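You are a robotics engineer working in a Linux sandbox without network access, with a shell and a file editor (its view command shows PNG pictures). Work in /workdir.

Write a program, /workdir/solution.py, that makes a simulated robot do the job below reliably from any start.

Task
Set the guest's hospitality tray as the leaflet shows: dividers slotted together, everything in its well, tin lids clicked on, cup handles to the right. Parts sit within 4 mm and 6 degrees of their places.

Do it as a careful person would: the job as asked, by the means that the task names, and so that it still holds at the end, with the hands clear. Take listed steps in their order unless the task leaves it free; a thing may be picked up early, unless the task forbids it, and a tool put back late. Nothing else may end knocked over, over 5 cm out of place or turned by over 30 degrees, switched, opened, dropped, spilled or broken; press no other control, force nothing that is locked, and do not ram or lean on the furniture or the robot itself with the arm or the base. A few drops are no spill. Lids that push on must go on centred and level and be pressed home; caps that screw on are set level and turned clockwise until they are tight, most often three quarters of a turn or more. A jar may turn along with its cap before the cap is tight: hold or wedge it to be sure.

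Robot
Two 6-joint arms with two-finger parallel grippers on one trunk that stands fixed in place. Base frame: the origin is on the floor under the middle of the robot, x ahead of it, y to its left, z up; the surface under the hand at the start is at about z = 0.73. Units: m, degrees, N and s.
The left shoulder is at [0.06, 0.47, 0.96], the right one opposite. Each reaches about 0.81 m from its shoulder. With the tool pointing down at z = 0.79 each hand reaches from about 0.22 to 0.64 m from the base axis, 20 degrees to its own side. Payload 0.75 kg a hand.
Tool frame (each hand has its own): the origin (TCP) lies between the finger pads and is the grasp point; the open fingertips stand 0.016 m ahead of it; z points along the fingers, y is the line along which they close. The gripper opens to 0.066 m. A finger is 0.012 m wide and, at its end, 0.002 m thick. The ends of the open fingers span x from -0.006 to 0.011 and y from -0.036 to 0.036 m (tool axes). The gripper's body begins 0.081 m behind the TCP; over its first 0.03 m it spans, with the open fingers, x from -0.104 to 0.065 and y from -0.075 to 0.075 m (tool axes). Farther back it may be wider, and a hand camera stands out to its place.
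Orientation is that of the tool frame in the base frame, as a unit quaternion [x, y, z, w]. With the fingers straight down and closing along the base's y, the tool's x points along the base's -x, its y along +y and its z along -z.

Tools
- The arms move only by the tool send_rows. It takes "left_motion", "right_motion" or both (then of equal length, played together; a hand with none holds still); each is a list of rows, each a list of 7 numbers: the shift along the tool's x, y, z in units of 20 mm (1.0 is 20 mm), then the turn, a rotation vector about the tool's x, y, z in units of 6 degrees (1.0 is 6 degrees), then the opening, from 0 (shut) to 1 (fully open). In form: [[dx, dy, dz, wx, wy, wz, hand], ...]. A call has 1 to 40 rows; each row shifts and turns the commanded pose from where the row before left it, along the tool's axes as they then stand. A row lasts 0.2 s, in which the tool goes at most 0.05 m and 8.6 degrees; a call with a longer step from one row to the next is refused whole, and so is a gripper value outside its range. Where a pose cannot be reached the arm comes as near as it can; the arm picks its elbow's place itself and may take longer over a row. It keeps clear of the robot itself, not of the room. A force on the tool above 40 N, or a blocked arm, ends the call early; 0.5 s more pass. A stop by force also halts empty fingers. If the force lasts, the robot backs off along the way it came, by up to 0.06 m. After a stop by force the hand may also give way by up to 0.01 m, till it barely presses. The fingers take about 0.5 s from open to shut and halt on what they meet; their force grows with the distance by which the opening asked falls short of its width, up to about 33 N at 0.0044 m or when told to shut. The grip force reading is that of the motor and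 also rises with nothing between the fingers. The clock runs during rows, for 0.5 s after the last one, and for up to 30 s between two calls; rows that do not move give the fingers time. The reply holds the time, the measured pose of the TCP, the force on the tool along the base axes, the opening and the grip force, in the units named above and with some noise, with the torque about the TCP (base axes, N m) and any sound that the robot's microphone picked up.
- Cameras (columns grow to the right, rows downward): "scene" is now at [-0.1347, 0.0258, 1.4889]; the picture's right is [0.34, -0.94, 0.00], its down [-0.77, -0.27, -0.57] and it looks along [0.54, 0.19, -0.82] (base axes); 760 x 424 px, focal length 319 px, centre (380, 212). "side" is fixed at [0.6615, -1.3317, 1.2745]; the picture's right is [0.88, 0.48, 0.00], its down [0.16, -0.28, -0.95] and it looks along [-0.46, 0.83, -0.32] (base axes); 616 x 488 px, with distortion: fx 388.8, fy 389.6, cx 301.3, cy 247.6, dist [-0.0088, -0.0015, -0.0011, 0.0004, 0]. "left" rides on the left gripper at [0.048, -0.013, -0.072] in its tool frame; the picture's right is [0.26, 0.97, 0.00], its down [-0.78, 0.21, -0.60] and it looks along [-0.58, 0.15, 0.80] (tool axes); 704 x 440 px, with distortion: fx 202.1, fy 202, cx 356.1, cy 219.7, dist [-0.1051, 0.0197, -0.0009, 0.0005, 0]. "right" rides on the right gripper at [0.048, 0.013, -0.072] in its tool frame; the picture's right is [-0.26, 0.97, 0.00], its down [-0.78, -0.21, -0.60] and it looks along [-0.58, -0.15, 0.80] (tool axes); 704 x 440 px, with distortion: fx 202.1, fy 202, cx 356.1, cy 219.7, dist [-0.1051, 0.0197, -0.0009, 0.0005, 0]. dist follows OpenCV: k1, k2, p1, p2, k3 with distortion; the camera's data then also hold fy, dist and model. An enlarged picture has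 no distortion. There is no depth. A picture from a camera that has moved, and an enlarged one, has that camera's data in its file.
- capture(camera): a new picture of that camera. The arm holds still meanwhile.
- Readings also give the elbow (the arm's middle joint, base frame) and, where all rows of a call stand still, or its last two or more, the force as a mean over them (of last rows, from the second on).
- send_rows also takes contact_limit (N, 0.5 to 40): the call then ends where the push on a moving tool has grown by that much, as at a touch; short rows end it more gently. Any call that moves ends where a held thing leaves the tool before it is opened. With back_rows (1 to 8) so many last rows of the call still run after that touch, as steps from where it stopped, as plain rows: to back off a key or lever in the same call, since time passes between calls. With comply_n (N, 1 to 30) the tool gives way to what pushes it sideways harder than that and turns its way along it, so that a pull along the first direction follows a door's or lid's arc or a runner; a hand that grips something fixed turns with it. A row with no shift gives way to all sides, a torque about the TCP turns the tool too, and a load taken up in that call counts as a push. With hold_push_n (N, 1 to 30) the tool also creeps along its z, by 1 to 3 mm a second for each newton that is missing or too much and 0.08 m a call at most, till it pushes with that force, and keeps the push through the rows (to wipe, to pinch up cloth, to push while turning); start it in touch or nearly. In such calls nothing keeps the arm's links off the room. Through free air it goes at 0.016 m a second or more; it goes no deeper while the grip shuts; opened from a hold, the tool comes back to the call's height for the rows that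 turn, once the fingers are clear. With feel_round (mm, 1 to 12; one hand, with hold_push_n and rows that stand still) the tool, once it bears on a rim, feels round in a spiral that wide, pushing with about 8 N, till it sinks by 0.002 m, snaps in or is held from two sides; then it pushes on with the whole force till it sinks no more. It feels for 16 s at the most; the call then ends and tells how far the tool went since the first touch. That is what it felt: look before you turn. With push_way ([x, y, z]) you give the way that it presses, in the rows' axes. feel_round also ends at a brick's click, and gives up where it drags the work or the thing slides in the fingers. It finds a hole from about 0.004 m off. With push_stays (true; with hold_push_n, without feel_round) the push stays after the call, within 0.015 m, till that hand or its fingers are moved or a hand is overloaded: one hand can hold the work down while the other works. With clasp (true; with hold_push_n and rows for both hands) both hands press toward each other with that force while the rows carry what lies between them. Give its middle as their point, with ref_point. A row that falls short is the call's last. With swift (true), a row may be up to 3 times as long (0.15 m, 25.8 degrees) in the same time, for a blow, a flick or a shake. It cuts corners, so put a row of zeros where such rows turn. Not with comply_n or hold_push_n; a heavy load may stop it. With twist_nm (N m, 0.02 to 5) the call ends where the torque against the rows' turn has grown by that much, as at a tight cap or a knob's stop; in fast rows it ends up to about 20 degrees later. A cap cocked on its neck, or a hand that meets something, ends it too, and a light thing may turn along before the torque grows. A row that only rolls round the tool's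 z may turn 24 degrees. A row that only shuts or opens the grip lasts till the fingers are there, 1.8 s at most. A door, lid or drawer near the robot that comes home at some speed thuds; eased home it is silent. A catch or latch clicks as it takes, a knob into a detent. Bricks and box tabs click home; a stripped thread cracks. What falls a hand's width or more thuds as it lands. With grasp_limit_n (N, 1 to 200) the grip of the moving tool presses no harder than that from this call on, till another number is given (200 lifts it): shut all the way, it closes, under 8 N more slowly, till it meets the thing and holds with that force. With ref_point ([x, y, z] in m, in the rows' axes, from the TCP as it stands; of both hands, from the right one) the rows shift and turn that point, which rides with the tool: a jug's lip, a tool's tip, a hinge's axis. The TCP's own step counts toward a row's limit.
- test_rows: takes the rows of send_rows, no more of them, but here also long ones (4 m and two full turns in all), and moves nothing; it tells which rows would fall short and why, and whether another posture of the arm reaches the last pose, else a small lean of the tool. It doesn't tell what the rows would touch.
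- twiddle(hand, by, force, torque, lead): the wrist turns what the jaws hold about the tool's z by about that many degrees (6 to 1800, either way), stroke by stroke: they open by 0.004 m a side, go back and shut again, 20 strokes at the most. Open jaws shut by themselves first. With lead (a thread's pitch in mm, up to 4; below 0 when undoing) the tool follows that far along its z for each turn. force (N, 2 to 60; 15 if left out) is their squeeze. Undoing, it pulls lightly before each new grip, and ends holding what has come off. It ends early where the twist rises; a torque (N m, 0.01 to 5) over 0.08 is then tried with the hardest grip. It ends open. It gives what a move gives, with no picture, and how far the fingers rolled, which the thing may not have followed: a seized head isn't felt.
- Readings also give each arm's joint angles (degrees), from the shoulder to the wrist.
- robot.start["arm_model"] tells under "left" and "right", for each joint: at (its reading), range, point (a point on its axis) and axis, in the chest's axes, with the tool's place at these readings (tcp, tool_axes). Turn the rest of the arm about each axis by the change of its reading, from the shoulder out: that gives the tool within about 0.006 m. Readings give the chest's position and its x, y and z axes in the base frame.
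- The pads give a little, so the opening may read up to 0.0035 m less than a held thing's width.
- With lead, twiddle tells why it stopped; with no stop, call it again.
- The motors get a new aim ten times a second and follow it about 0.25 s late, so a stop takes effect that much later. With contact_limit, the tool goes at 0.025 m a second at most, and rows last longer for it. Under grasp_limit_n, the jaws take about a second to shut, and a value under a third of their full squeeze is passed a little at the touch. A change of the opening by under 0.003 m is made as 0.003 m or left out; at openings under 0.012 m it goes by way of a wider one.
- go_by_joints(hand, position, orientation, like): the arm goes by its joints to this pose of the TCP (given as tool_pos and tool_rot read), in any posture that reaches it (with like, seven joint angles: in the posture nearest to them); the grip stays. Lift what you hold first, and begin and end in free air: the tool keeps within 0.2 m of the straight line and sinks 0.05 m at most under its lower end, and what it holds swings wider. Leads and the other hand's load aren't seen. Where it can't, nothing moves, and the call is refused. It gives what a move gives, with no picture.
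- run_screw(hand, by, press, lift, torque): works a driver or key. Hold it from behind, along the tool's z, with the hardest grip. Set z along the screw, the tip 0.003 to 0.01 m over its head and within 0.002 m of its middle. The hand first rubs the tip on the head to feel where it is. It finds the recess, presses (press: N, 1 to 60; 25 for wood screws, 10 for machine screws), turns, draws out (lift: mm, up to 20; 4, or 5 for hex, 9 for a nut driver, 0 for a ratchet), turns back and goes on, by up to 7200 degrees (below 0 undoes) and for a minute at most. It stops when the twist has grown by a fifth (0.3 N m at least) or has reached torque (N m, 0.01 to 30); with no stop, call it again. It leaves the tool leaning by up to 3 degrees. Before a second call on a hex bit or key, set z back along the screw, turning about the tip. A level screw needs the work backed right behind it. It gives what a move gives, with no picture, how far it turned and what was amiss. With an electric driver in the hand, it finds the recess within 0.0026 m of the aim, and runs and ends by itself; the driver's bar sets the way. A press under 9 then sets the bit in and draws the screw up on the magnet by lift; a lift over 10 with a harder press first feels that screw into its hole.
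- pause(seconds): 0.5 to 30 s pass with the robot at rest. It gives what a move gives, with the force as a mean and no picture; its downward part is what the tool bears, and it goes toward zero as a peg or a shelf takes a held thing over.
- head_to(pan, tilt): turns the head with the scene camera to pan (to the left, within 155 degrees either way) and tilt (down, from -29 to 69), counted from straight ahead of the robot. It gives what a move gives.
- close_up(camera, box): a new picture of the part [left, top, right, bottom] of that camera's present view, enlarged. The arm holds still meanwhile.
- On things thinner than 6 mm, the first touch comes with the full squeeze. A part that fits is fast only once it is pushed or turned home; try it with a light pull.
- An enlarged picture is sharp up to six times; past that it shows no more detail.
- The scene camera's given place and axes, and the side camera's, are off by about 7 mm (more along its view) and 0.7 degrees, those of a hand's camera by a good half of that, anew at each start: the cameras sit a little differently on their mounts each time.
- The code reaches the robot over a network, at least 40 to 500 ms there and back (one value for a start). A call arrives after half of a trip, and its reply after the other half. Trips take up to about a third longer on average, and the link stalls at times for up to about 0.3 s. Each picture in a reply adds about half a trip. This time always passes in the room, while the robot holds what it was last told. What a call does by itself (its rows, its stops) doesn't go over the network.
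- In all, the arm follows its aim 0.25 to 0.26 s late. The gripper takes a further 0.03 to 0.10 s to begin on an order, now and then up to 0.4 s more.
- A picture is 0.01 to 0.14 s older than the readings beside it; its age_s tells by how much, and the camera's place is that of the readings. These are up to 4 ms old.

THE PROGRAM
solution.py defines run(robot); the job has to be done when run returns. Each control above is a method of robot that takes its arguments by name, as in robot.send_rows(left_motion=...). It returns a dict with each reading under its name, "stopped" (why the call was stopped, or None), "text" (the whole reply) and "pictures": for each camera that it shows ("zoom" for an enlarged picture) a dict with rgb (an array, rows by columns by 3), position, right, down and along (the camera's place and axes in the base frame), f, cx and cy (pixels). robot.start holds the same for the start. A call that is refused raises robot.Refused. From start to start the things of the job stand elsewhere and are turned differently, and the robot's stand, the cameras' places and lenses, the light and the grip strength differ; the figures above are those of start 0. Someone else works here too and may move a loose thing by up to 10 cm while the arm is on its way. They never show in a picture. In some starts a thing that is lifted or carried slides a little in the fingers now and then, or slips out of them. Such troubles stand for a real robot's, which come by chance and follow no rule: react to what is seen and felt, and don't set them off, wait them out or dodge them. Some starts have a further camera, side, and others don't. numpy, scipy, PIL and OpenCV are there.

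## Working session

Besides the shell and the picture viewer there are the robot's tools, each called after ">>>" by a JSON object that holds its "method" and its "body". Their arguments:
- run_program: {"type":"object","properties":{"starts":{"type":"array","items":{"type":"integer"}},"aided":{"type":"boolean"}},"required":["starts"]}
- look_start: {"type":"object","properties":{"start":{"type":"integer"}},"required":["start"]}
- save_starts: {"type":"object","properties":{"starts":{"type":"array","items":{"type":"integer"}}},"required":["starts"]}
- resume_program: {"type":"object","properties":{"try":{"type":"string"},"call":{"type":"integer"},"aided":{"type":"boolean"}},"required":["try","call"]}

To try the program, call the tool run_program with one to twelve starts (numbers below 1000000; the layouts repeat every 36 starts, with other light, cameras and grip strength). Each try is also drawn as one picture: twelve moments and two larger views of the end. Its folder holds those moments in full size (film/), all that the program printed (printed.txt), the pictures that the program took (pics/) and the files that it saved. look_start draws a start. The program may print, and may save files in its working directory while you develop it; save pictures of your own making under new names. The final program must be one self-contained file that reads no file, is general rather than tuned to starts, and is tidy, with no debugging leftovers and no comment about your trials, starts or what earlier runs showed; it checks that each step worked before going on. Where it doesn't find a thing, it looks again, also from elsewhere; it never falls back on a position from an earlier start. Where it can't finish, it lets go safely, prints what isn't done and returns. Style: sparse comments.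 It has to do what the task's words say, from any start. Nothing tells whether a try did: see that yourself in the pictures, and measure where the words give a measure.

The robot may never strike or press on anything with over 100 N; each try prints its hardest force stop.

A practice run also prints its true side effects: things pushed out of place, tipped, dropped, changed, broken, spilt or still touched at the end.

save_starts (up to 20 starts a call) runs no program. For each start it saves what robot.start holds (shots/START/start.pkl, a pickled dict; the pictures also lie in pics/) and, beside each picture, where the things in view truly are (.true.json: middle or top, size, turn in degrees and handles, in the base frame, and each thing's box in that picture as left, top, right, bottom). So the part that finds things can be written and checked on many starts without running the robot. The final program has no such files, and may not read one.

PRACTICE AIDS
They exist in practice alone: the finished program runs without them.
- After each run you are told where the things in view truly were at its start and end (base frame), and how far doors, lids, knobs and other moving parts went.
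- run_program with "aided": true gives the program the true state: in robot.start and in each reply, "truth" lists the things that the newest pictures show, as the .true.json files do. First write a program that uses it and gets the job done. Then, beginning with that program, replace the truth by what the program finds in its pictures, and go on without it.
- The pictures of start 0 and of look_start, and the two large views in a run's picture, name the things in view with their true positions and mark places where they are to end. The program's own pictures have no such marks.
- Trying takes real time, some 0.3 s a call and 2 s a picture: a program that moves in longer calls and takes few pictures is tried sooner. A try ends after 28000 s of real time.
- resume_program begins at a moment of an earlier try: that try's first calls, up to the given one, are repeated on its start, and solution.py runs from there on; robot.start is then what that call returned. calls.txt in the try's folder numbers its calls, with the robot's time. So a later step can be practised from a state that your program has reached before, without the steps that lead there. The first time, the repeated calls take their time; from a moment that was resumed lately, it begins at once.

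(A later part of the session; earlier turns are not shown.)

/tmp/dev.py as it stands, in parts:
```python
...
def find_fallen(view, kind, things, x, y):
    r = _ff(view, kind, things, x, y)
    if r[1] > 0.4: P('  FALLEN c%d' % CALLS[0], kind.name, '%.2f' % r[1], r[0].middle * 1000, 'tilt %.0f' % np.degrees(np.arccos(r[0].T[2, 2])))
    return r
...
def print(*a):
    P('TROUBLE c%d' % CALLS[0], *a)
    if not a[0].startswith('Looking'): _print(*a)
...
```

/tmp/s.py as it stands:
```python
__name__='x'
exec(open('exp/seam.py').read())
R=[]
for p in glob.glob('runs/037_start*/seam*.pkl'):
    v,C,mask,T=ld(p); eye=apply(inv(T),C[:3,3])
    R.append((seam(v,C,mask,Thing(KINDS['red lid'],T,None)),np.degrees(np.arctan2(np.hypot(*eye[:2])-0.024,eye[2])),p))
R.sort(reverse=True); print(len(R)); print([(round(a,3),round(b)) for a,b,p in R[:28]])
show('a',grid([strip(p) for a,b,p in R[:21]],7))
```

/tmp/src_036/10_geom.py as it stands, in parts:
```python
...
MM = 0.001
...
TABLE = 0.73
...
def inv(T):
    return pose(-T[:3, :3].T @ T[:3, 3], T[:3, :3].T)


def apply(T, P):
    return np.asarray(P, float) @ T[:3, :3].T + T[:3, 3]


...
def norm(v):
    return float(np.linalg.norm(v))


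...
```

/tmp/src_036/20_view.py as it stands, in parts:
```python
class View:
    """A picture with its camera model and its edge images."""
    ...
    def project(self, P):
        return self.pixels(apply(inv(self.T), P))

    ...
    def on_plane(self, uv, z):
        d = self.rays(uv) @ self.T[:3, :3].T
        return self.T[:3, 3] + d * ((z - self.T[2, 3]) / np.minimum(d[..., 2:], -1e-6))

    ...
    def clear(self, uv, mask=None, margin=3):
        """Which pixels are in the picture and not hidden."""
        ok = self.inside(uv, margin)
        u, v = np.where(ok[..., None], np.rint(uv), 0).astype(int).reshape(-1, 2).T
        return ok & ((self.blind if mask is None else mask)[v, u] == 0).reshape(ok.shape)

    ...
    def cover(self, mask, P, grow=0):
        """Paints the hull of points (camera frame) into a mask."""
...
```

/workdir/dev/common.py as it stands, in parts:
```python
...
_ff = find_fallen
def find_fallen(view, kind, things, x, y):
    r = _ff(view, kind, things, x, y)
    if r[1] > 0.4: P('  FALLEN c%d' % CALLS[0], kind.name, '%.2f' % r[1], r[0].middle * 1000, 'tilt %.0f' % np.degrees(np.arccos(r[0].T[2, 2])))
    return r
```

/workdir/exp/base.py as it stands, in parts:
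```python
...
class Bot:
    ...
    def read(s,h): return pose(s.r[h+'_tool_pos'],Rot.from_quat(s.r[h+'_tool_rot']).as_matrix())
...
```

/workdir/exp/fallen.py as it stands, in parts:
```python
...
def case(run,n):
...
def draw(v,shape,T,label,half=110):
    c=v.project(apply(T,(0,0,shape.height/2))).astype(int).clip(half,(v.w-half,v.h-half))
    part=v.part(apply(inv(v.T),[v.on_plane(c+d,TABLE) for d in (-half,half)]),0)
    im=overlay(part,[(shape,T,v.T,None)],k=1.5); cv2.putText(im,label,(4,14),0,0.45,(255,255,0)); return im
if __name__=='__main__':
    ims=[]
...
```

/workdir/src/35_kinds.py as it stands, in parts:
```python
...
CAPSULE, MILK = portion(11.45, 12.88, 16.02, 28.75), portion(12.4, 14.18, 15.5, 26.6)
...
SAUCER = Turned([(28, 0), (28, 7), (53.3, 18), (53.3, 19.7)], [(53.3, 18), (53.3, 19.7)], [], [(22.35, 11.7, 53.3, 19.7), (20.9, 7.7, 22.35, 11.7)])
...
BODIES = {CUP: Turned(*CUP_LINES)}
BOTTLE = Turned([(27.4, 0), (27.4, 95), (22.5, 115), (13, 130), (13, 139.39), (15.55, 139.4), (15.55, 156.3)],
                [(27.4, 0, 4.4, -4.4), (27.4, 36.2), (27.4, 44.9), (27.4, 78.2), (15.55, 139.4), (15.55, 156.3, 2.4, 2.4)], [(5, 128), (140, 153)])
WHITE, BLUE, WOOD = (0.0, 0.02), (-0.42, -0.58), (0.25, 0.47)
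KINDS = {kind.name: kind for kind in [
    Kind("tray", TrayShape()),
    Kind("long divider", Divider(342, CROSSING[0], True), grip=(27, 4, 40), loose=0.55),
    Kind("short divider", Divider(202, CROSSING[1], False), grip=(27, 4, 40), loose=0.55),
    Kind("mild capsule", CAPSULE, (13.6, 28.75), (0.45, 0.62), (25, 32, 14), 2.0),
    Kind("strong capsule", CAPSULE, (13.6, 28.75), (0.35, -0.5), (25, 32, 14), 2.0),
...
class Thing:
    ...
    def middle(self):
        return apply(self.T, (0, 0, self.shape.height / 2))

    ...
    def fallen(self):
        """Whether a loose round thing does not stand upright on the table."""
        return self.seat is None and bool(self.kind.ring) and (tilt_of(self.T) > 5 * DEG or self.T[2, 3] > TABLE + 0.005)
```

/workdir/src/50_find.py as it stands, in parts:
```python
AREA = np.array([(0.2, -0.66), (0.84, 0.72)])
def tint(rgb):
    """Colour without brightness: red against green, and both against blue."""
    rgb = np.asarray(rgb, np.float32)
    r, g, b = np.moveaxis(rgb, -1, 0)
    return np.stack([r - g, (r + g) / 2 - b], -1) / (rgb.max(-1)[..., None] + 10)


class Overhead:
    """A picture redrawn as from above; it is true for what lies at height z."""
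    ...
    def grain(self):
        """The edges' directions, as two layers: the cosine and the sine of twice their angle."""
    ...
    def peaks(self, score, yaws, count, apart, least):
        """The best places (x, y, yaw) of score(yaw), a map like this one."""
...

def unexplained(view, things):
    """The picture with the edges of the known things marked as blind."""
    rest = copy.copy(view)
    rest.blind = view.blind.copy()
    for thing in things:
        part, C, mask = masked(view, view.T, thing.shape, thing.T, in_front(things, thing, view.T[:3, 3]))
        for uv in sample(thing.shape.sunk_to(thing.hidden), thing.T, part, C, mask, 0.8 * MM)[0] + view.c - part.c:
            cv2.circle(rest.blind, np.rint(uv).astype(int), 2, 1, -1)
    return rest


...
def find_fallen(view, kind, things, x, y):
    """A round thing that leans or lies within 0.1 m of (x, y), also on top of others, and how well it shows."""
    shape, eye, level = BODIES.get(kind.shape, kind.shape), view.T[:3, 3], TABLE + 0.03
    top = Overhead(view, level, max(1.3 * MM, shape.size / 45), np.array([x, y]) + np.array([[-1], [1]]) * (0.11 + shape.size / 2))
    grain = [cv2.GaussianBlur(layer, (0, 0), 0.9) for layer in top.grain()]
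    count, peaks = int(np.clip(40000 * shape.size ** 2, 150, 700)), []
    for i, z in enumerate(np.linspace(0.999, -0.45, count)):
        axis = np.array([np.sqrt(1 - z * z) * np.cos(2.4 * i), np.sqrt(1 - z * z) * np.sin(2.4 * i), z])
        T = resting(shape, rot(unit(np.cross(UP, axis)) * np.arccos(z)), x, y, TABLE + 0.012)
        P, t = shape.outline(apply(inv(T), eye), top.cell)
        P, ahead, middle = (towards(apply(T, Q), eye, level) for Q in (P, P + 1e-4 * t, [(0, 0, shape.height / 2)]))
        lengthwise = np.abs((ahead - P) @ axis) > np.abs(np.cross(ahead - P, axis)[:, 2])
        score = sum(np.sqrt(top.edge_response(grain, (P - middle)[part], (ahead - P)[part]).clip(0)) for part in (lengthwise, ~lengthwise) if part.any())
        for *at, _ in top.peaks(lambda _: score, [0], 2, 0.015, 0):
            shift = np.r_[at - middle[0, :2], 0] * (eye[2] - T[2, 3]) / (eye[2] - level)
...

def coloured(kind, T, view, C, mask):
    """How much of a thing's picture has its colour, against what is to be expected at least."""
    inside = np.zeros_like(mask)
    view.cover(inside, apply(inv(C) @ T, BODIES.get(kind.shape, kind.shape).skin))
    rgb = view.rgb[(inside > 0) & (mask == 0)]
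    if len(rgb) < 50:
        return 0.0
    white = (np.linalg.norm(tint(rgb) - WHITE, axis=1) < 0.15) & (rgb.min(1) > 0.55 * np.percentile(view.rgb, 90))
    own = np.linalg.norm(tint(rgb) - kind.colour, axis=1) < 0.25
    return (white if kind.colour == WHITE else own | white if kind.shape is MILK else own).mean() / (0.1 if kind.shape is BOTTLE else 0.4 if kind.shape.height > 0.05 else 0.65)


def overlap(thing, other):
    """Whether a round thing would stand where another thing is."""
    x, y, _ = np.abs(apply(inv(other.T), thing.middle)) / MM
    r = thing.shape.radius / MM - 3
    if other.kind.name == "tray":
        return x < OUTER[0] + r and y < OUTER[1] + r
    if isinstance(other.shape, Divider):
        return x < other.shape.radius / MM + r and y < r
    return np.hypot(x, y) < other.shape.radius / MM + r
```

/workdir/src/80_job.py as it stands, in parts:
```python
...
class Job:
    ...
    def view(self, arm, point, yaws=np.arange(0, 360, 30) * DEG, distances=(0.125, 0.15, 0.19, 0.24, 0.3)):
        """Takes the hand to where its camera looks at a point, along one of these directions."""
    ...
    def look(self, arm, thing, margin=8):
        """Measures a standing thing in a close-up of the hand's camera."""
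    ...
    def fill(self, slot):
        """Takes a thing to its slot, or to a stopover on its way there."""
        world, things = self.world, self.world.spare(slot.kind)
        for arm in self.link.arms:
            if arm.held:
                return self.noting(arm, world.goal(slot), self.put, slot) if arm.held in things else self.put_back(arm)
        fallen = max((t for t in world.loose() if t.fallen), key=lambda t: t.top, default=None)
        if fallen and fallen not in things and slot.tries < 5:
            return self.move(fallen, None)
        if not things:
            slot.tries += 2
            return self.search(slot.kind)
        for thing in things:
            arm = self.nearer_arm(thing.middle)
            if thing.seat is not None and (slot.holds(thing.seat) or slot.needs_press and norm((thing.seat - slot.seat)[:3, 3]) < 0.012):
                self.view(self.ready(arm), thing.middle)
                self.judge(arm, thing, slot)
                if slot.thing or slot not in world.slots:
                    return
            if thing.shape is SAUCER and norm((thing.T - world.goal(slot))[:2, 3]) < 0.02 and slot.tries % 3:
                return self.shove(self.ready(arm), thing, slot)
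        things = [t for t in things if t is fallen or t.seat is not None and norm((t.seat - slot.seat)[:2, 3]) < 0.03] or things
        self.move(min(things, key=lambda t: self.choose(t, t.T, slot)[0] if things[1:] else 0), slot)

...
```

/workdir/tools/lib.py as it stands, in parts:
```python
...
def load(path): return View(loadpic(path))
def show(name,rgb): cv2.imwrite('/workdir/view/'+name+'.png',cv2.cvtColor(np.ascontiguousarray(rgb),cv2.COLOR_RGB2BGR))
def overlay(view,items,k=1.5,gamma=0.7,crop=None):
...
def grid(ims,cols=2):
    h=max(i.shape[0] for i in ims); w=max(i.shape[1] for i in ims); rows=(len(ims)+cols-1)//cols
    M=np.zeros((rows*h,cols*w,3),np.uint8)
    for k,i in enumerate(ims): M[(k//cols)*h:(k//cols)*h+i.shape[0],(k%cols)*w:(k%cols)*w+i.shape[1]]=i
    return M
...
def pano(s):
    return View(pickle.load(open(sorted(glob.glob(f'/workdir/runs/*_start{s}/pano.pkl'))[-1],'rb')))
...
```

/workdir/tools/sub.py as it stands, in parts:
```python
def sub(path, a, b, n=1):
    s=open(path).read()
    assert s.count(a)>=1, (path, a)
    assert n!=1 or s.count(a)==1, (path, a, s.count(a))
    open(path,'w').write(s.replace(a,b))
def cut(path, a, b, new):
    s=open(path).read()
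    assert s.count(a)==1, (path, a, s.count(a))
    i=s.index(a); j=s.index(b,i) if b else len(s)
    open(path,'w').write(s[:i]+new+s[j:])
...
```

```bash
cd /workdir; cat > exp/look.py <<'E'
exec(open('exp/fallen.py').read().split("if __name__")[0])
def crop(run,n,xy,half=130,k=1.5,label='',things=True):
    v,w=case(run,n)
    c=v.project(np.array([*xy,TABLE+0.02])).astype(int).clip(half,(v.w-half,v.h-half))
    part=v.part(apply(inv(v.T),[v.on_plane(c+d,TABLE) for d in (-half,half)]),0)
    items=[(t.shape,t.T,v.T,None) for t in w.things if things and t.seat is None and t.kind.ring and norm(t.middle[:2]-xy)<0.15]
    im=overlay(part,items,k=k); cv2.putText(im,f'{run} {n} {label}',(4,14),0,0.45,(255,255,0)); return im
E
python - <<'E'
exec(open('/workdir/exp/look.py').read())
ims=[crop('039_start1',302,(0.372,-0.276)),crop('039_start1',1091,(0.36,-0.01)),crop('039_start20',408,(0.42,-0.05)),crop('039_start20',1008,(0.62,0.39)),
crop('039_start20',1434,(0.40,0.28)),crop('039_start30',603,(0.62,-0.145)),crop('039_start7',1125,(0.45,0.25)),crop('039_start30',1588,(0.6,0.16)),crop('039_start20',1616,(0.43,0.18))]
show('a',grid(ims,3))
E
```

```text
(no output)
```

View /workdir/view/a.png

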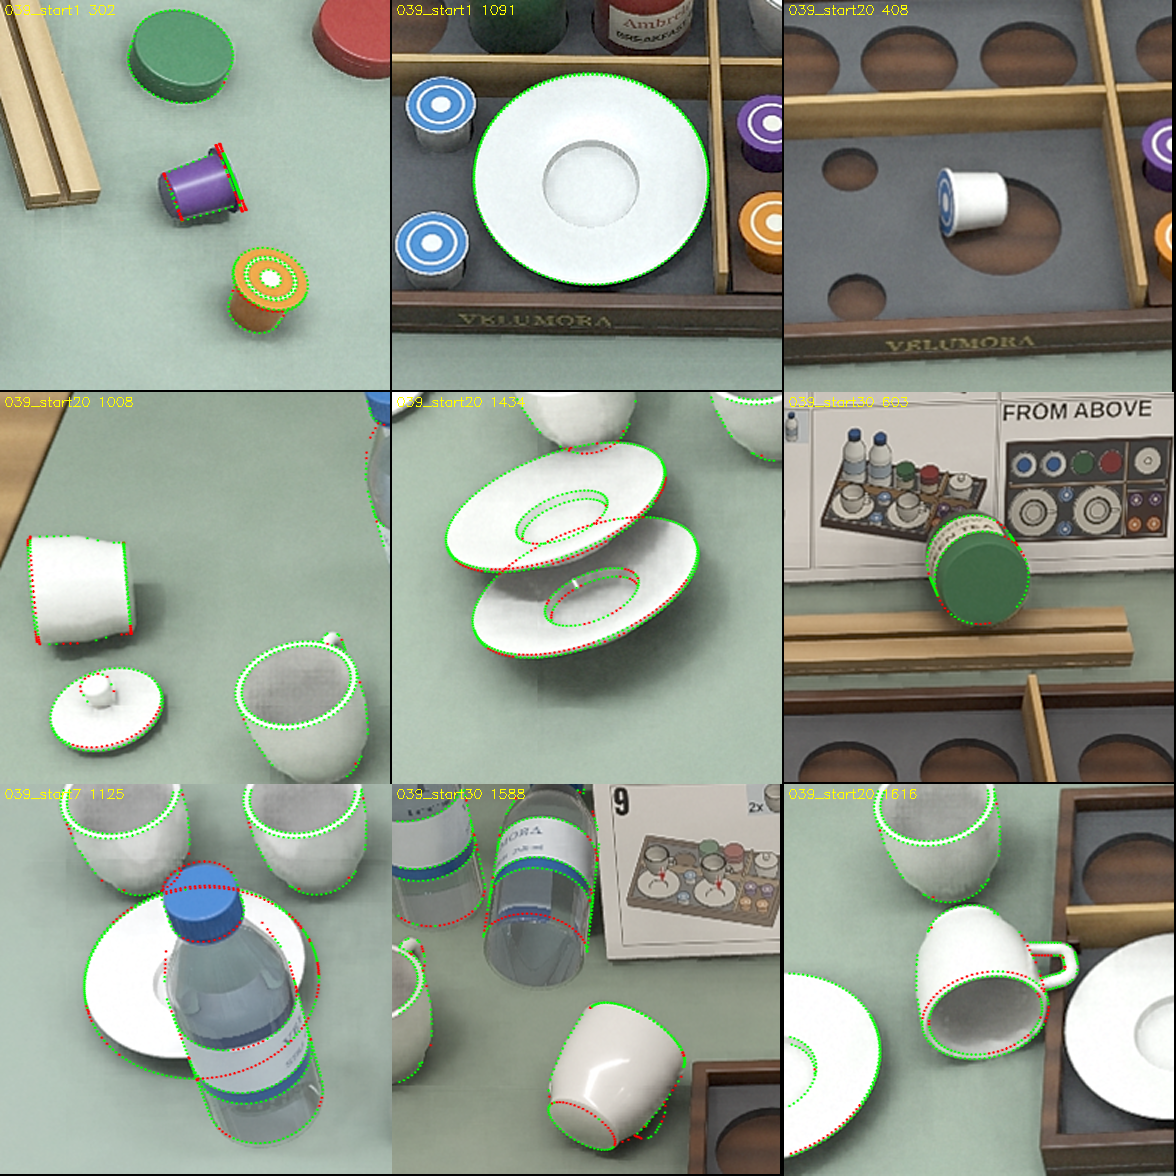

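```bash
cd /workdir; cat src/20_view.py; cat tools/sub.py
```

```text
class View:
    """A picture with its camera model and its edge images."""

    def __init__(self, pic):
        self.rgb = np.ascontiguousarray(pic["rgb"])
        self.h, self.w = self.rgb.shape[:2]
        self.f = np.array([pic["f"], pic.get("fy", pic["f"])], float)
        self.c = np.array([pic["cx"], pic["cy"]], float) - 0.5
        self.dist = np.array(pic["dist"], float) if pic.get("dist") is not None else None
        self.told = pose(pic["position"], square(np.array([pic["right"], pic["down"], pic["along"]], float).T))
        self.T = self.told
        self.blind = np.zeros((self.h, self.w), np.uint8)
        self.grad = None
        self.maps = {}

    def pixels(self, P):
        """Points in the camera's frame to pixels."""
        z = np.maximum(P[..., 2:], 1e-3)
        xy = P[..., :2] / z
        if self.dist is not None:
            k1, k2, p1, p2, k3 = self.dist
            xy = xy * np.minimum(1, 3.2 / np.maximum(np.linalg.norm(xy, axis=-1, keepdims=True), 1e-9))
            x, y = xy[..., 0], xy[..., 1]
            r = x * x + y * y
            g = 1 + r * (k1 + r * (k2 + r * k3))
            xy = np.stack([x * g + 2 * p1 * x * y + p2 * (r + 2 * x * x), y * g + p1 * (r + 2 * y * y) + 2 * p2 * x * y], -1)
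        return xy * self.f + self.c

    def project(self, P):
        return self.pixels(apply(inv(self.T), P))

    def rays(self, uv):
        """Pixels to directions in the camera's frame."""
        want = (np.asarray(uv, float) - self.c) / self.f
        d = np.concatenate([want, np.ones(want.shape[:-1] + (1,))], -1)
        if self.dist is not None:
            for _ in range(25):
                d[..., :2] += 0.9 * (want - (self.pixels(d) - self.c) / self.f)
        return d

    def on_plane(self, uv, z):
        d = self.rays(uv) @ self.T[:3, :3].T
        return self.T[:3, 3] + d * ((z - self.T[2, 3]) / np.minimum(d[..., 2:], -1e-6))

    def inside(self, uv, margin=2):
        return (uv[..., 0] >= margin) & (uv[..., 0] < self.w - 1 - margin) & (uv[..., 1] >= margin) & (uv[..., 1] < self.h - 1 - margin)

    def clear(self, uv, mask=None, margin=3):
        """Which pixels are in the picture and not hidden."""
        ok = self.inside(uv, margin)
        u, v = np.where(ok[..., None], np.rint(uv), 0).astype(int).reshape(-1, 2).T
        return ok & ((self.blind if mask is None else mask)[v, u] == 0).reshape(ok.shape)

    def box(self, uv, margin, most=4.0):
        """The part of the picture to enlarge in order to see these pixels."""
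        lo, hi = (np.clip(v, 0, (self.w, self.h)) for v in (uv.min(0) - margin, uv.max(0) + margin))
        size = np.array([self.w, self.h])
        half = size / 2 * np.clip(((hi - lo) / size).max(), 1 / most, 1)
        middle = np.clip((lo + hi) / 2, half, size - half)
        return [int(v) for v in (*(middle - half), *(middle + half))]

    def part(self, P, margin):
        """The part of the picture around points given in the camera's frame."""
        uv = self.pixels(P)
        lo = np.clip(uv.min(0) - margin, 0, (self.w - 24, self.h - 24)).astype(int)
        hi = np.clip(uv.max(0) + margin, lo + 24, (self.w, self.h)).astype(int)
        part = copy.copy(self)
        part.rgb, part.blind = (np.ascontiguousarray(a[lo[1]:hi[1], lo[0]:hi[0]]) for a in (self.rgb, self.blind))
        part.c, (part.w, part.h), part.grad, part.maps = self.c - lo, hi - lo, None, {}
        return part

    def cover(self, mask, P, grow=0):
        """Paints the hull of points (camera frame) into a mask."""
        P = P[P[:, 2] > 0.004]
        if len(P) < 3:
            return
        hull = cv2.convexHull(np.clip(self.pixels(P), -4000, 4000).astype(np.int32))
        cv2.fillConvexPoly(mask, hull, 1)
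        if grow > 0:
            cv2.polylines(mask, [hull], True, 1, 2 * int(grow) + 1)

    def gradients(self):
        if self.grad is None:
            x = np.sqrt(self.rgb.astype(np.float32) + 6) * 16
            mix = np.array([[0.33, 0.4, 0.27], [0.9, -0.9, 0], [0.4, 0.4, -0.8]], np.float32)
            x = cv2.GaussianBlur(cv2.transform(x, mix), (0, 0), 0.8)
            self.grad = [cv2.Scharr(x, cv2.CV_32F, 1, 0, scale=1 / 32), cv2.Scharr(x, cv2.CV_32F, 0, 1, scale=1 / 32)]
            self.noise = max(0.35, float(np.median(np.linalg.norm(self.grad[0][::3, ::3], axis=-1))))
        return self.grad

    def edge_maps(self, blur):
        """How much of an edge there is near each pixel, for eight directions."""
        if 0 not in self.maps:
            gx, gy = self.gradients()
            xx, xy, yy = (cv2.GaussianBlur((a * b).sum(-1), (0, 0), 0.8) for a, b in ((gx, gx), (gx, gy), (gy, gy)))
            maps = []
            for a in np.arange(8) * np.pi / 8:
                c, s = np.float32(np.cos(a)), np.float32(np.sin(a))
                along = np.sqrt(np.maximum(c * c * xx + 2 * c * s * xy + s * s * yy, 0))
                across = np.sqrt(np.maximum(s * s * xx - 2 * c * s * xy + c * c * yy, 0))
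                e = np.maximum(along - 1.7 * across - 0.5 * self.noise, 0)
                maps.append(e / (e + 2.0 * self.noise + 1.0))
            self.maps[0] = maps
        if blur not in self.maps:
            k = np.ones((2 * int(blur * 0.6) + 1,) * 2, np.uint8)
            self.maps[blur] = np.array([cv2.GaussianBlur(cv2.dilate(m, k), (0, 0), blur * 0.7) for m in self.maps[0]])
        return self.maps[blur]

    def edges(self, uv, n, reach):
        """Offset along n from each pixel to the edge that best matches it, and that edge's weight."""
        gx, gy = self.gradients()
        s = np.arange(-reach - 0.5, reach + 0.6, 0.5)
        t = np.stack([-n[:, 1], n[:, 0]], -1)
        nx, ny = n[:, 0, None, None], n[:, 1, None, None]
        ax = ay = 0
        for k in (-1.3, 0, 1.3):
            at = (uv[:, None] + k * t[:, None] + s[None, :, None] * n[:, None]).astype(np.float32)
            ax = ax + cv2.remap(gx, at, None, cv2.INTER_CUBIC, borderMode=cv2.BORDER_REPLICATE) / 3
            ay = ay + cv2.remap(gy, at, None, cv2.INTER_CUBIC, borderMode=cv2.BORDER_REPLICATE) / 3
        e = np.linalg.norm(ax * nx + ay * ny, axis=-1)
        across = np.linalg.norm(ay * nx - ax * ny, axis=-1)[:, 1:-1]
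        lo, mid, hi = e[:, :-2], e[:, 1:-1], e[:, 2:]
        peak = (mid >= lo) & (mid > hi) & (mid > 1.5 * self.noise) & (across < 0.55 * mid + 0.3 * self.noise)
        strength = mid / (mid + 3 * self.noise + 2)
        score = peak * strength ** 2 * np.exp(-(s[1:-1] / (0.8 * reach)) ** 2)
        i, j = np.arange(len(uv)), score.argmax(1)
        curve = np.minimum(lo[i, j] - 2 * mid[i, j] + hi[i, j], -1e-6)
        offset = s[j + 1] + np.clip(0.25 * (lo[i, j] - hi[i, j]) / curve, -0.3, 0.3)
        return offset, (score[i, j] > 0) * strength[i, j]


class Fit:
    """Where a shape is, in a frame of the caller's choice, with its covariance and how well it matched."""

    def __init__(self, T, cov, hits):
        self.T, self.cov, self.shown, self.count = T, cov, len(hits), int(np.sum(hits))
        self.match = self.count / max(self.shown, 1)

    def good(self, match=0.55, count=25):
        return self.match >= match and self.count >= count


def sample(shape, T, view, C, mask, step):
    """The visible edge points of a shape at T for a camera at C: pixels, normals, and their change with a nudge."""
    to_cam = inv(C) @ T
    P, t = shape.outline(inv(to_cam)[:3, 3], step)
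    Pc = apply(to_cam, P)
    uv = view.pixels(Pc)
    ok = view.clear(uv, mask) & (Pc[:, 2] > 0.01)
    P, t, Pc, uv = P[ok], t[ok] @ to_cam[:3, :3].T, Pc[ok], uv[ok]
    D = np.stack([view.pixels(Pc + 1e-5 * C[k, :3]) - uv for k in range(3)], -1) / 1e-5
    d = unit(view.pixels(Pc + 1e-5 * t) - uv)
    J = np.concatenate([D, np.cross((P @ T[:3, :3].T)[:, None], D)], -1)
    return uv, np.stack([-d[:, 1], d[:, 0]], -1), J


def step_for(shape, T, view, C, pixels):
    return max(0.4 * MM, pixels * max(norm(T[:3, 3] - C[:3, 3]), 0.07) / view.f[0], shape.size / 150)


def search(shape, T, cov, view, C, mask, keep=3):
    """Coarse search for the poses within cov that lie on most edges."""
    rng = np.random.default_rng(1)
    uv, n, J = sample(shape, T, view, C, mask, step_for(shape, T, view, C, 4))
    if len(uv) < 10:
        return [T]
    pick = rng.permutation(len(uv))[:220]
    uv, n, J = uv[pick], n[pick], J[pick]
    way = np.rint(np.arctan2(n[:, 1], n[:, 0]) / (np.pi / 8)).astype(int) % 8
    L = np.linalg.cholesky(cov)
    B = (J @ L).reshape(-1, 6)
    size, axes = np.linalg.eigh(B.T @ B / len(uv))
    size = np.sqrt(np.maximum(size, 1e-9))
    L, B = L @ axes, (B @ axes).astype(np.float32)

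    def score(x, blur):
        p = uv.astype(np.float32) + (x.astype(np.float32) @ B.T).reshape(len(x), -1, 2) + 0.5
        u, v = np.clip(p[..., 0], 0, view.w - 1).astype(np.int32), np.clip(p[..., 1], 0, view.h - 1).astype(np.int32)
        return view.edge_maps(blur)[way, v, u].mean(1) - 0.006 * (x * x).sum(1)

    x = rng.normal(size=(3000, 6)) * np.where(size > 0.4 * size.max(), 1.4, 0.7)
    seeds = None
    for blur in [b for b in (8, 4, 2) if b < size.max() * 0.7] + [1]:
        for _ in range(2):
            order = np.argsort(-score(x, blur))
            seeds = x[order[:1]]
            for i in order[1:400]:
                if len(seeds) < 12 and np.linalg.norm((seeds - x[i]) * size, axis=1).min() > 1.5 * blur:
                    seeds = np.vstack([seeds, x[i]])
            x = np.repeat(seeds, 1500 // len(seeds), 0)
            x = np.vstack([seeds, x + rng.normal(size=x.shape) * np.minimum(0.6 * blur / size, 0.6) * rng.random((len(x), 1))])
    far = [s for i, s in enumerate(seeds) if all(norm((s - o) * size) > 3 for o in seeds[:i])]
    return [nudge(T, L @ s) for s in far[:keep]]


def refine(shape, T, prior, cov, sights, reaches=(5, 3, 2, 2)):
    """Pulls a shape's edges onto those of one or more pictures; sights are (view, camera pose, mask)."""
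    P = np.linalg.inv(cov)
    for reach in reaches:
        A, r, w = [], [], []
        for view, C, mask in sights:
            uv, n, J = sample(shape, T, view, C, mask, step_for(shape, T, view, C, 3))
            if len(uv):
                offset, weight = view.edges(uv, n, reach)
                A.append(np.einsum("ni,nij->nj", n, J))
                r.append(offset)
                w.append(weight)
        if not A:
            return Fit(prior, cov, [])
        A, r, w = np.vstack(A), np.concatenate(r), np.concatenate(w)
        # Neighbouring edge points share their errors, so many of them count for less than their number.
        worth = 1 / (0.25 * (2 + len(r) / 40))
        d, off = np.zeros(6), gap(T, prior)
        for scale in (0.6, 0.4, 0.3, 0.25, 0.25):
            k = w / (1 + ((r - A @ d) / (scale * reach)) ** 2) ** 2 * worth
            info = A.T @ (A * k[:, None])
            d = np.linalg.solve(info + P, A.T @ (k * r) - P @ off)
        T = nudge(T, d)
    return Fit(T, np.linalg.inv(info + P), (w > 0) & (np.abs(r - A @ d) < 1.0))


def locate(shape, prior, cov, sights, keep=3):
    """Search in the first picture, then refine in all."""
    P = np.linalg.inv(cov)
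    fits = [refine(shape, T, prior, cov, sights) for T in search(shape, prior, cov, *sights[0], keep=keep)]
    return max(fits, key=lambda f: f.match - 0.003 * gap(f.T, prior) @ P @ gap(f.T, prior))
def sub(path, a, b, n=1):
    s=open(path).read()
    assert s.count(a)>=1, (path, a)
    assert n!=1 or s.count(a)==1, (path, a, s.count(a))
    open(path,'w').write(s.replace(a,b))
def cut(path, a, b, new):
    s=open(path).read()
    assert s.count(a)==1, (path, a, s.count(a))
    i=s.index(a); j=s.index(b,i) if b else len(s)
    open(path,'w').write(s[:i]+new+s[j:])
G,V,S,K,A,F,PL,W,J=['src/%s.py'%n for n in ('10_geom','20_view','30_shapes','35_kinds','40_arm','50_find','60_plan','70_world','80_job')]
```

```bash
cd /workdir; sed -n 1,110p src/30_shapes.py; sed -n 258,275p src/80_job.py
```

```text
# Shapes give the edges that an eye would see. Their measures are in mm, each in its own frame with z up from its foot.
FLOOR, FOAM, RIM, POSTS = 7.55, 14.0, 24.5, 26.0
INNER, OUTER = (172.5, 102.5), (180.0, 110.0)
BLOCK = ((87.1, -99.8, FOAM), (170.2, -3.65, 24.0))
CROSSING, GROOVE = (82.05, 14.3), 2.57
WELLS = {
    "mild capsule": [(107.1, -77.7, 13.54), (149.1, -77.7, 13.54)],
    "strong capsule": [(107.1, -23.7, 13.54), (149.1, -23.7, 13.54)],
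    "milk": [(-46.0, -7.75, 13.65), (-46.0, -82.75, 13.65)],
    "green tin": [(-13.0, 59.25, 24.8)],
    "red tin": [(48.0, 59.25, 24.8)],
    "sugar bowl": [(128.0, 59.25, 25.0)],
    "saucer": [(-116.0, -44.75, 29.0), (24.0, -44.75, 29.0)],
    "bottle": [(-140.0, 59.25, 27.78), (-76.0, 59.25, 27.78)],
}


def ring(r, z, step, x=0.0, y=0.0):
    """Points of a level circle, their tangents and their outward directions."""
    a = np.linspace(0, 2 * np.pi, max(12, int(2 * np.pi * r / step)), endpoint=False)
    out = np.stack([np.cos(a), np.sin(a), 0 * a], -1)
    return out * r + (x, y, z), np.cross(UP, out), out


def line(a, b, step):
    a, b = np.array(a, float), np.array(b, float)
    n = max(1, int(norm(b - a) / step))
    return a + (b - a) * ((np.arange(n) + 0.5) / n)[:, None], np.tile(unit(b - a), (n, 1))


def joined(parts):
    return np.vstack([p[0] for p in parts]), np.vstack([p[1] for p in parts])


def towards(P, eye, z):
    """Where the sight lines from P to the eye pass height z."""
    return P + (eye - P) * (z - P[:, 2:]) / np.maximum(eye[2] - P[:, 2:], 1e-3)


def behind_box(P, eye, lo, hi):
    d = eye - P
    d = np.where(np.abs(d) < 1e-9, 1e-9, d)
    a, b = (np.array(lo) - P) / d, (np.array(hi) - P) / d
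    enter, leave = np.minimum(a, b).max(1), np.maximum(a, b).min(1)
    return (enter < leave) & (leave > 0) & (enter < 1)


def corners(lo, hi):
    return np.array([(x, y, z) for x in (lo[0], hi[0]) for y in (lo[1], hi[1]) for z in (lo[2], hi[2])], float)


class Shape:
    level = -1.0

    def outline(self, eye, step):
        P, t = self.edges(eye / MM, step / MM)
        P = P * MM
        return P[P[:, 2] > self.level], t[P[:, 2] > self.level]

    def sunk_to(self, level):
        """The same shape without the edges that a well hides."""
        shape = copy.copy(self)
        shape.level = level + 0.7 * MM if level > 0.7 * MM else -1.0
        return shape


class TrayShape(Shape):
    """x runs to the guest's right and y away from the guest."""

    size, height = 360 * MM, POSTS * MM
    skin = np.array([(x, y, z) for x in np.linspace(-180, 180, 19) for y in np.linspace(-110, 110, 12) for z in (0, POSTS)]) * MM
    hulls = [skin]

    def edges(self, eye, step):
        (ix, iy), (gx, gy), ((x0, y0, _), (x1, y1, top)) = INNER, CROSSING, BLOCK
        parts, rim = [], []
        for kind, wells in WELLS.items():
            mouth, bottom = (top, FOAM) if "capsule" in kind else (FOAM, FLOOR)
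            for x, y, r in wells:
                P, t, _ = ring(r, bottom, step, x, y)
                ok = np.linalg.norm(towards(P, eye, mouth)[:, :2] - (x, y), axis=1) < r - 0.3
                (parts if mouth == FOAM else rim).extend([ring(r, mouth, step, x, y), (P[ok], t[ok])])
        for s in (-1, 1):
            parts += [line((a, gy + s * GROOVE, FOAM), (b, gy + s * GROOVE, FOAM), step) for a, b in ((8 - ix, gx - 4), (gx + 4, ix - 8))]
            parts += [line((gx + s * GROOVE, a, FOAM), (gx + s * GROOVE, b, FOAM), step) for a, b in ((-iy, gy - 4), (gy + 4, iy))]
            parts += [line((-ix, s * iy, FOAM), (gx, s * iy, FOAM), step), line((s * ix, gy + 12, FOAM), (s * ix, iy, FOAM), step)]
        parts.append(line((-ix, -iy, FOAM), (-ix, gy - 12, FOAM), step))
        P, t = joined(parts)
        ok = ~behind_box(P, eye, (x0 - 1, y0 - 1, FOAM), (x1 + 1, y1 + 1, top))
        block = [(x0, y0, top), (x1, y0, top), (x1, y1, top), (x0, y1, top)]
        P, t = joined([(P[ok], t[ok])] + rim + [line(block[i - 1], block[i], step) for i in range(4)])
        ok = (np.abs(towards(P, eye, RIM)[:, :2]) < np.array(INNER) - 0.5).all(1)
        parts = [(P[ok], t[ok])]
        ox, oy, oz = OUTER[0] - 0.4, OUTER[1] - 0.5, RIM + 0.45
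        for s in (-1, 1):
            parts += [line((-ix, s * iy, RIM), (ix, s * iy, RIM), step), line((s * ix, -iy, RIM), (s * ix, iy, RIM), step)]
            if s * eye[1] < oy:
                parts.append(line((-ox, s * oy, oz), (ox, s * oy, oz), step))
            if s * eye[0] < ox:
                parts.append(line((s * ox, -oy, oz), (s * ox, oy, oz), step))
        return joined(parts)


class Turned(Shape):
    """A round thing: its outer profile, the circles and flanks that show as edges, circles seen through a mouth, and a ridged lip."""

    def __init__(self, profile, circles, flanks=(), sunk=(), lip=None):
        self.profile = np.array(profile, float)
                return self.look(arm, cup)
        raise Trouble("the cup's handle is not to be seen")

    def search(self, kind):
        """Looks over the table with the hands' cameras for a thing that the head does not see."""
        world, patch_of_table = self.world, corners((-0.13, -0.13, 0), (0.13, 0.13, 0.05))
        for arm in self.link.arms:
            self.ready(arm)
            for x, y in ((0.35, 0.11), (0.35, 0.31), (0.35, 0.51), (0.6, 0.51), (0.7, 0.31), (0.55, 0.31), (0.55, 0.11)):
                point = np.array([x, np.copysign(y, arm.chain.base[1]), TABLE])
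                with contextlib.suppress(Stuck):
                    self.view(arm, point, distances=(0.3, 0.36))
                    world.find(arm.enlarged(point + patch_of_table), point[:2] + [[-0.17], [0.17]])
                if world.spare(kind):
                    return
        raise Trouble(f"no {kind.name} is to be seen")

    # Handling
```

```bash
cd /workdir; python - <<'E'
exec(open('/workdir/exp/look.py').read())
ims=[]
for run,n in (('039_start20',408),('039_start7',1125)):
    v,w=case(run,n); b=View(pickle.load(open(f'runs/{run}/pano.pkl','rb')))
    print(v.rgb.shape,b.rgb.shape,v.c,b.c)
    d=np.abs(cv2.GaussianBlur(np.sqrt(v.rgb.astype(np.float32)+6)-np.sqrt(b.rgb.astype(np.float32)+6),(0,0),1.5)).max(-1)
    print(np.percentile(d,[10,50,75,90]))
    im=v.rgb.copy(); same=cv2.dilate((d>0.7).astype(np.uint8),np.ones((7,7),np.uint8))==0
    im[same]=im[same]*0.3
    ims.append(cv2.resize(im,None,fx=0.55,fy=0.55,interpolation=cv2.INTER_AREA))
show('a',grid(ims,1))
E
```

```text
(842, 2265, 3) (842, 2265, 3) [1181.8984  506.8564] [1181.8984  506.8564]
[0.0186 0.0478 0.078  0.1727]
(837, 2264, 3) (837, 2264, 3) [1182.9446  503.6389] [1182.9446  503.6389]
[0.0137 0.0453 0.1121 0.8055]
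```

View /workdir/view/a.png

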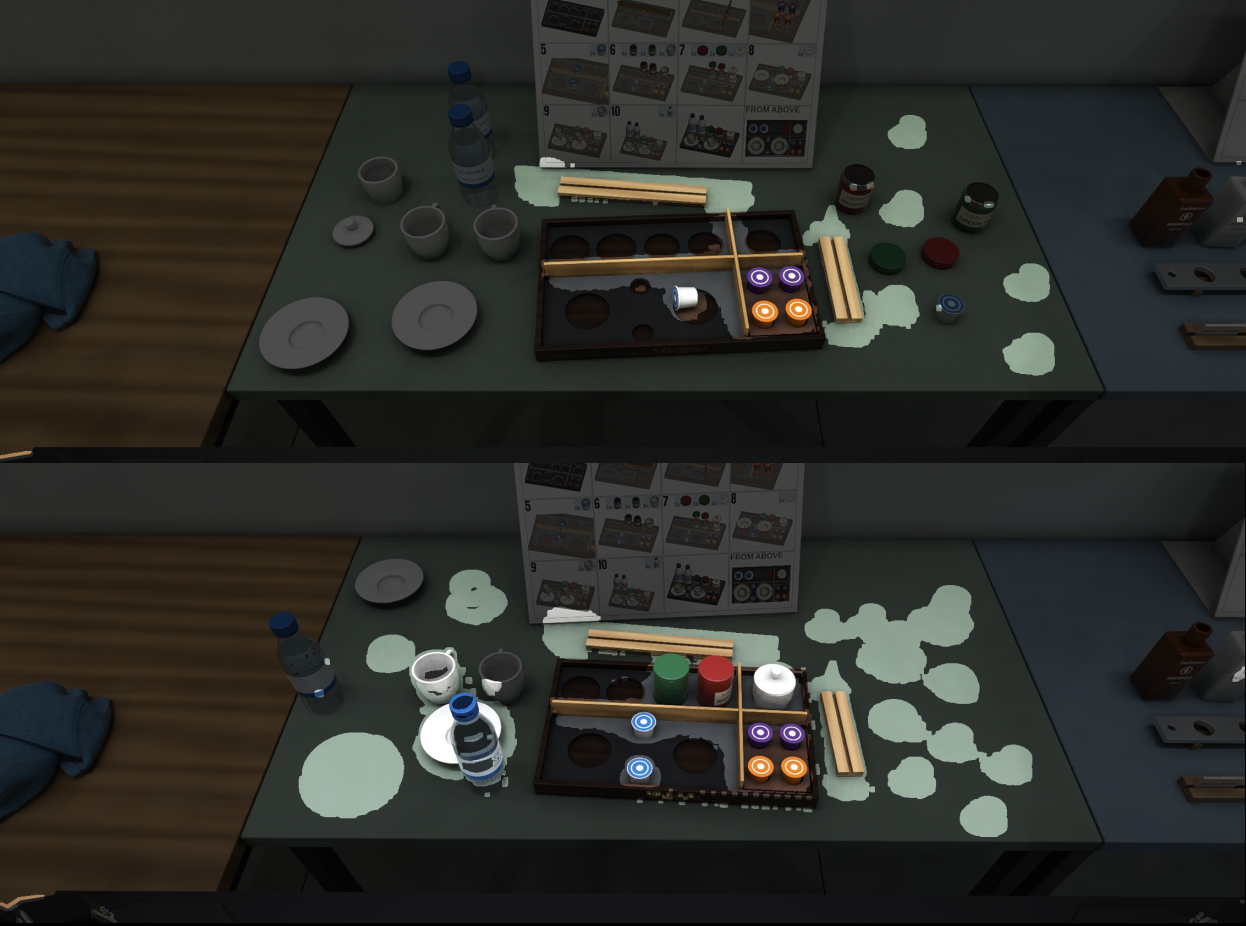

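```bash
cd /workdir; cp -r src /tmp/src_039; python - <<'E'
exec(open('tools/sub.py').read())
cut(F,'def unexplained(','    for thing in things:\n        part, C, mask','''def unexplained(view, things, earlier=None):
    """The picture, blind to the edges of the known things and to all that an earlier picture shows alike."""
    rest = copy.copy(view)
    rest.blind = view.blind.copy()
    if earlier:
        change = cv2.GaussianBlur(np.sqrt(view.rgb + np.float32(6)) - np.sqrt(earlier.rgb + np.float32(6)), (0, 0), 1.5)
        rest.blind[cv2.dilate(np.abs(change).max(-1), np.ones((7, 7))) < 0.7] = 1
''')
sub(F,'''def find_fallen(view, kind, things, x, y):
    """A round thing that leans or lies within 0.1 m of (x, y), also on top of others, and how well it shows."""
''','''def find_fallen(view, kind, things, area=AREA):
    """A round thing that leans or lies, also on top of others; it is looked for where edges show beside its colour."""
    top = Overhead(view, TABLE + 0.025, 1.5 * MM, area)
    edges = np.hypot(*top.grain()) * cv2.dilate((of_colour(kind, top.rgb, view) & top.seen).astype(np.uint8), np.ones((3, 3)))
    score, best = cv2.GaussianBlur(edges, (0, 0), 0.8 * kind.shape.radius / top.cell), (None, 0.42)
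    for x, y, _ in top.peaks(lambda _: score, [0], 5, 0.05, 0.25 * score.max()):
        if best[1] < 0.65:
            best = max(best, fit_fallen(view, kind, things, x, y), key=lambda found: found[1])
    return best[0]


def fit_fallen(view, kind, things, x, y):
    """A round thing in any attitude near (x, y), and how well it shows."""
''')
sub(F,'(0.11 + shape.size / 2))','(0.03 + shape.size))')
sub(F,'''    count, peaks = int(np.clip(40000 * shape.size ** 2, 150, 700)), []
    for i, z in enumerate(np.linspace(0.999, -0.45, count)):''','''    count, peaks = int(np.clip(40000 * shape.size ** 2, 300, 700)), []
    for i, z in enumerate(np.linspace(0.999, 0.6 if shape is SAUCER else -0.45, count)):''')
cut(F,'def coloured(','def overlap(','''def of_colour(kind, rgb, view):
    white = (np.linalg.norm(tint(rgb) - WHITE, axis=-1) < 0.15) & (rgb.min(-1) > 0.55 * np.percentile(view.rgb[::4, ::4], 90))
    own = np.linalg.norm(tint(rgb) - kind.colour, axis=-1) < 0.25
    return white if kind.colour == WHITE else own | white if kind.shape is MILK else own


def coloured(kind, T, view, C, mask):
    """How much of a thing's picture has its colour, against what is to be expected at least."""
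    inside = np.zeros_like(mask)
    view.cover(inside, apply(inv(C) @ T, BODIES.get(kind.shape, kind.shape).skin))
    rgb = view.rgb[(inside > 0) & (mask == 0)]
    if len(rgb) < 50:
        return 0.0
    return of_colour(kind, rgb, view).mean() / (0.1 if kind.shape is BOTTLE else 0.4 if kind.shape.height > 0.05 else 0.65)


''')
E
cat > exp/fallen2.py <<'E'
exec(open('/workdir/exp/look.py').read())
CASES=[('039_start1',302,'strong capsule'),('039_start1',1091,'saucer'),('039_start20',408,'milk'),('039_start20',1008,'sugar bowl'),('039_start20',1434,'saucer'),('039_start30',603,'green tin'),
('039_start7',1125,'saucer'),('039_start30',1588,'cup'),('039_start30',1588,'bottle'),('039_start20',1616,'cup'),('039_start7',463,'milk'),('039_start7',786,'sugar bowl'),('039_start30',248,'strong capsule'),
('036_start43',1522,'cup'),('036_start42',1336,'saucer'),('036_start45',1001,'saucer'),('039_start20',1157,'green lid'),('039_start30',1084,'red lid')]
_fit=fit_fallen
LOG=[]
def fit_fallen(view,kind,things,x,y):
    r=_fit(view,kind,things,x,y); LOG.append((round(x*1000),round(y*1000),round(float(r[1]),2))); return r
def one(c):
    run,n,name=c
    v,w=case(run,n); kind=KINDS[name]
    w.things=[t for t in w.things if t is w.tray or not t.fallen]
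    b=View(pickle.load(open(f'runs/{run}/pano.pkl','rb')))
    t0=time.time(); LOG.clear()
    t=find_fallen(unexplained(v,w.things,b),kind,w.things)
    txt=f'{run} {name} {LOG} %.0f s '%(time.time()-t0)+(str((t.middle*1000).round())+' tilt %.0f'%np.degrees(np.arccos(t.T[2,2])) if t else 'none')
    return txt, draw(v,t.shape,t.T,'%s %.2f'%(name,max(l[2] for l in LOG)),75) if t else np.zeros((10,10,3),np.uint8)
if __name__=='__main__':
    import multiprocessing as mp
    cv2.setNumThreads(1)
    with mp.get_context('fork').Pool(4) as p: R=p.map(one,CASES,1)
    for t,_ in R: print(t)
    show('a',grid([r[1] for r in R],6))
E
nproc; OMP_NUM_THREADS=1 OPENBLAS_NUM_THREADS=1 python exp/fallen2.py
```

```text
2
039_start1 strong capsule [(374, -278, 0.53)] 5 s [ 372. -277.  758.] tilt 65
039_start1 saucer [(365, -15, 0.95)] 9 s [364. -11. 754.] tilt 7
039_start20 milk [(656, 145, 0.24), (410, -48, 0.53), (373, -255, 0.14), (643, 98, 0.25), (590, -87, 0.08)] 21 s [414. -45. 756.] tilt 80
039_start20 sugar bowl [(592, 435, 0.59), (650, 141, 0.27), (638, 453, 0.64), (631, 404, 0.59), (413, -48, 0.38)] 30 s [607. 443. 763.] tilt 76
039_start20 saucer [(407, 280, 0.73)] 9 s [441. 300. 751.] tilt 21
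039_start30 green tin [(643, -147, 0.67)] 7 s [ 608. -138.  778.] tilt 123
039_start7 saucer [(491, 270, 0.48), (443, 256, 0.46), (658, 104, 0.12), (536, 291, 0.47), (478, 221, 0.47)] 36 s [455. 251. 743.] tilt 1
039_start30 cup [(679, -180, 0.38), (659, 1, 0.45), (689, -92, 0.48), (673, 115, 0.47), (839, -173, 0.5)] 41 s [ 785. -201.  775.] tilt 66
039_start30 bottle [(770, 194, 0.7)] 12 s [664. 181. 791.] tilt 129
039_start20 cup [(402, 182, 0.68)] 7 s [429. 181. 758.] tilt 85
039_start7 milk [(448, -256, 0.6), (667, 111, 0.29), (377, -250, 0.06), (653, 63, 0.24), (599, -126, 0.1)] 20 s [ 448. -251.  759.] tilt 86
039_start7 sugar bowl [(422, -58, 0.77)] 6 s [426. -66. 765.] tilt 80
039_start30 strong capsule [(422, -198, 0.63)] 5 s [ 418. -194.  760.] tilt 47
036_start43 cup [(436, 96, 0.79)] 7 s [440. 113. 781.] tilt 10
036_start42 saucer [(294, 189, 0.82)] 9 s [312. 180. 746.] tilt 9
036_start45 saucer [(310, 64, 0.9)] 8 s [299.  65. 756.] tilt 11
039_start20 green lid [(563, 51, 0.05), (514, -17, 0.05)] 7 s none
039_start30 red lid [(502, -129, 0.34), (551, -135, 0.1)] 6 s none
```

View /workdir/view/a.png

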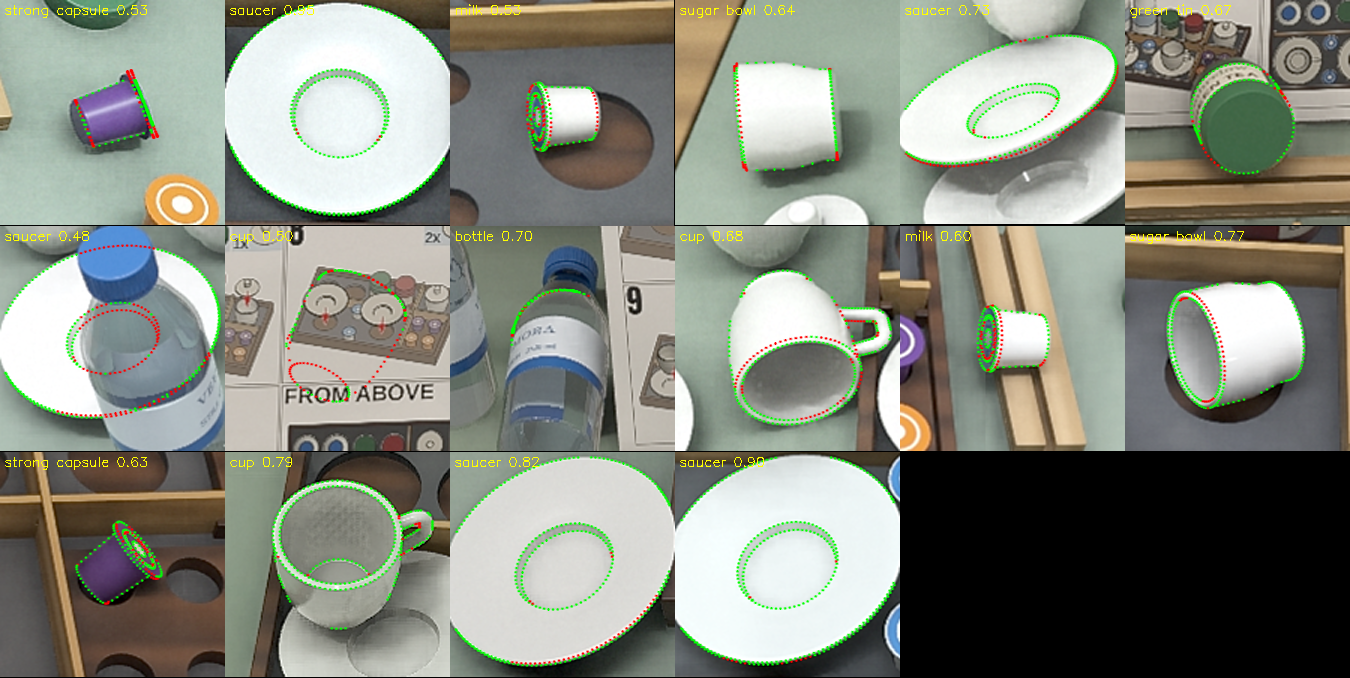

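```bash
cd /workdir; python - <<'E'
exec(open('/workdir/exp/look.py').read())
ims=[crop('039_start20',1157,(0.54,-0.02),110,2),crop('039_start30',1084,(0.52,-0.13),110,2),crop('039_start30',1588,(0.7,0.18),150,1.45)]
show('a',grid(ims,3))
for r,n in (('039_start20',1157),('039_start30',1084)):
    v,w=case(r,n); print([(t.kind.name,t.seat is not None) for t in w.things if 'lid' in t.kind.name or 'tin' in t.kind.name])
E
```

```text
[('green tin', True), ('red tin', True), ('red lid', False), ('sugar lid', False)]
[('red tin', True), ('green lid', False), ('sugar lid', False), ('green tin', False)]
```

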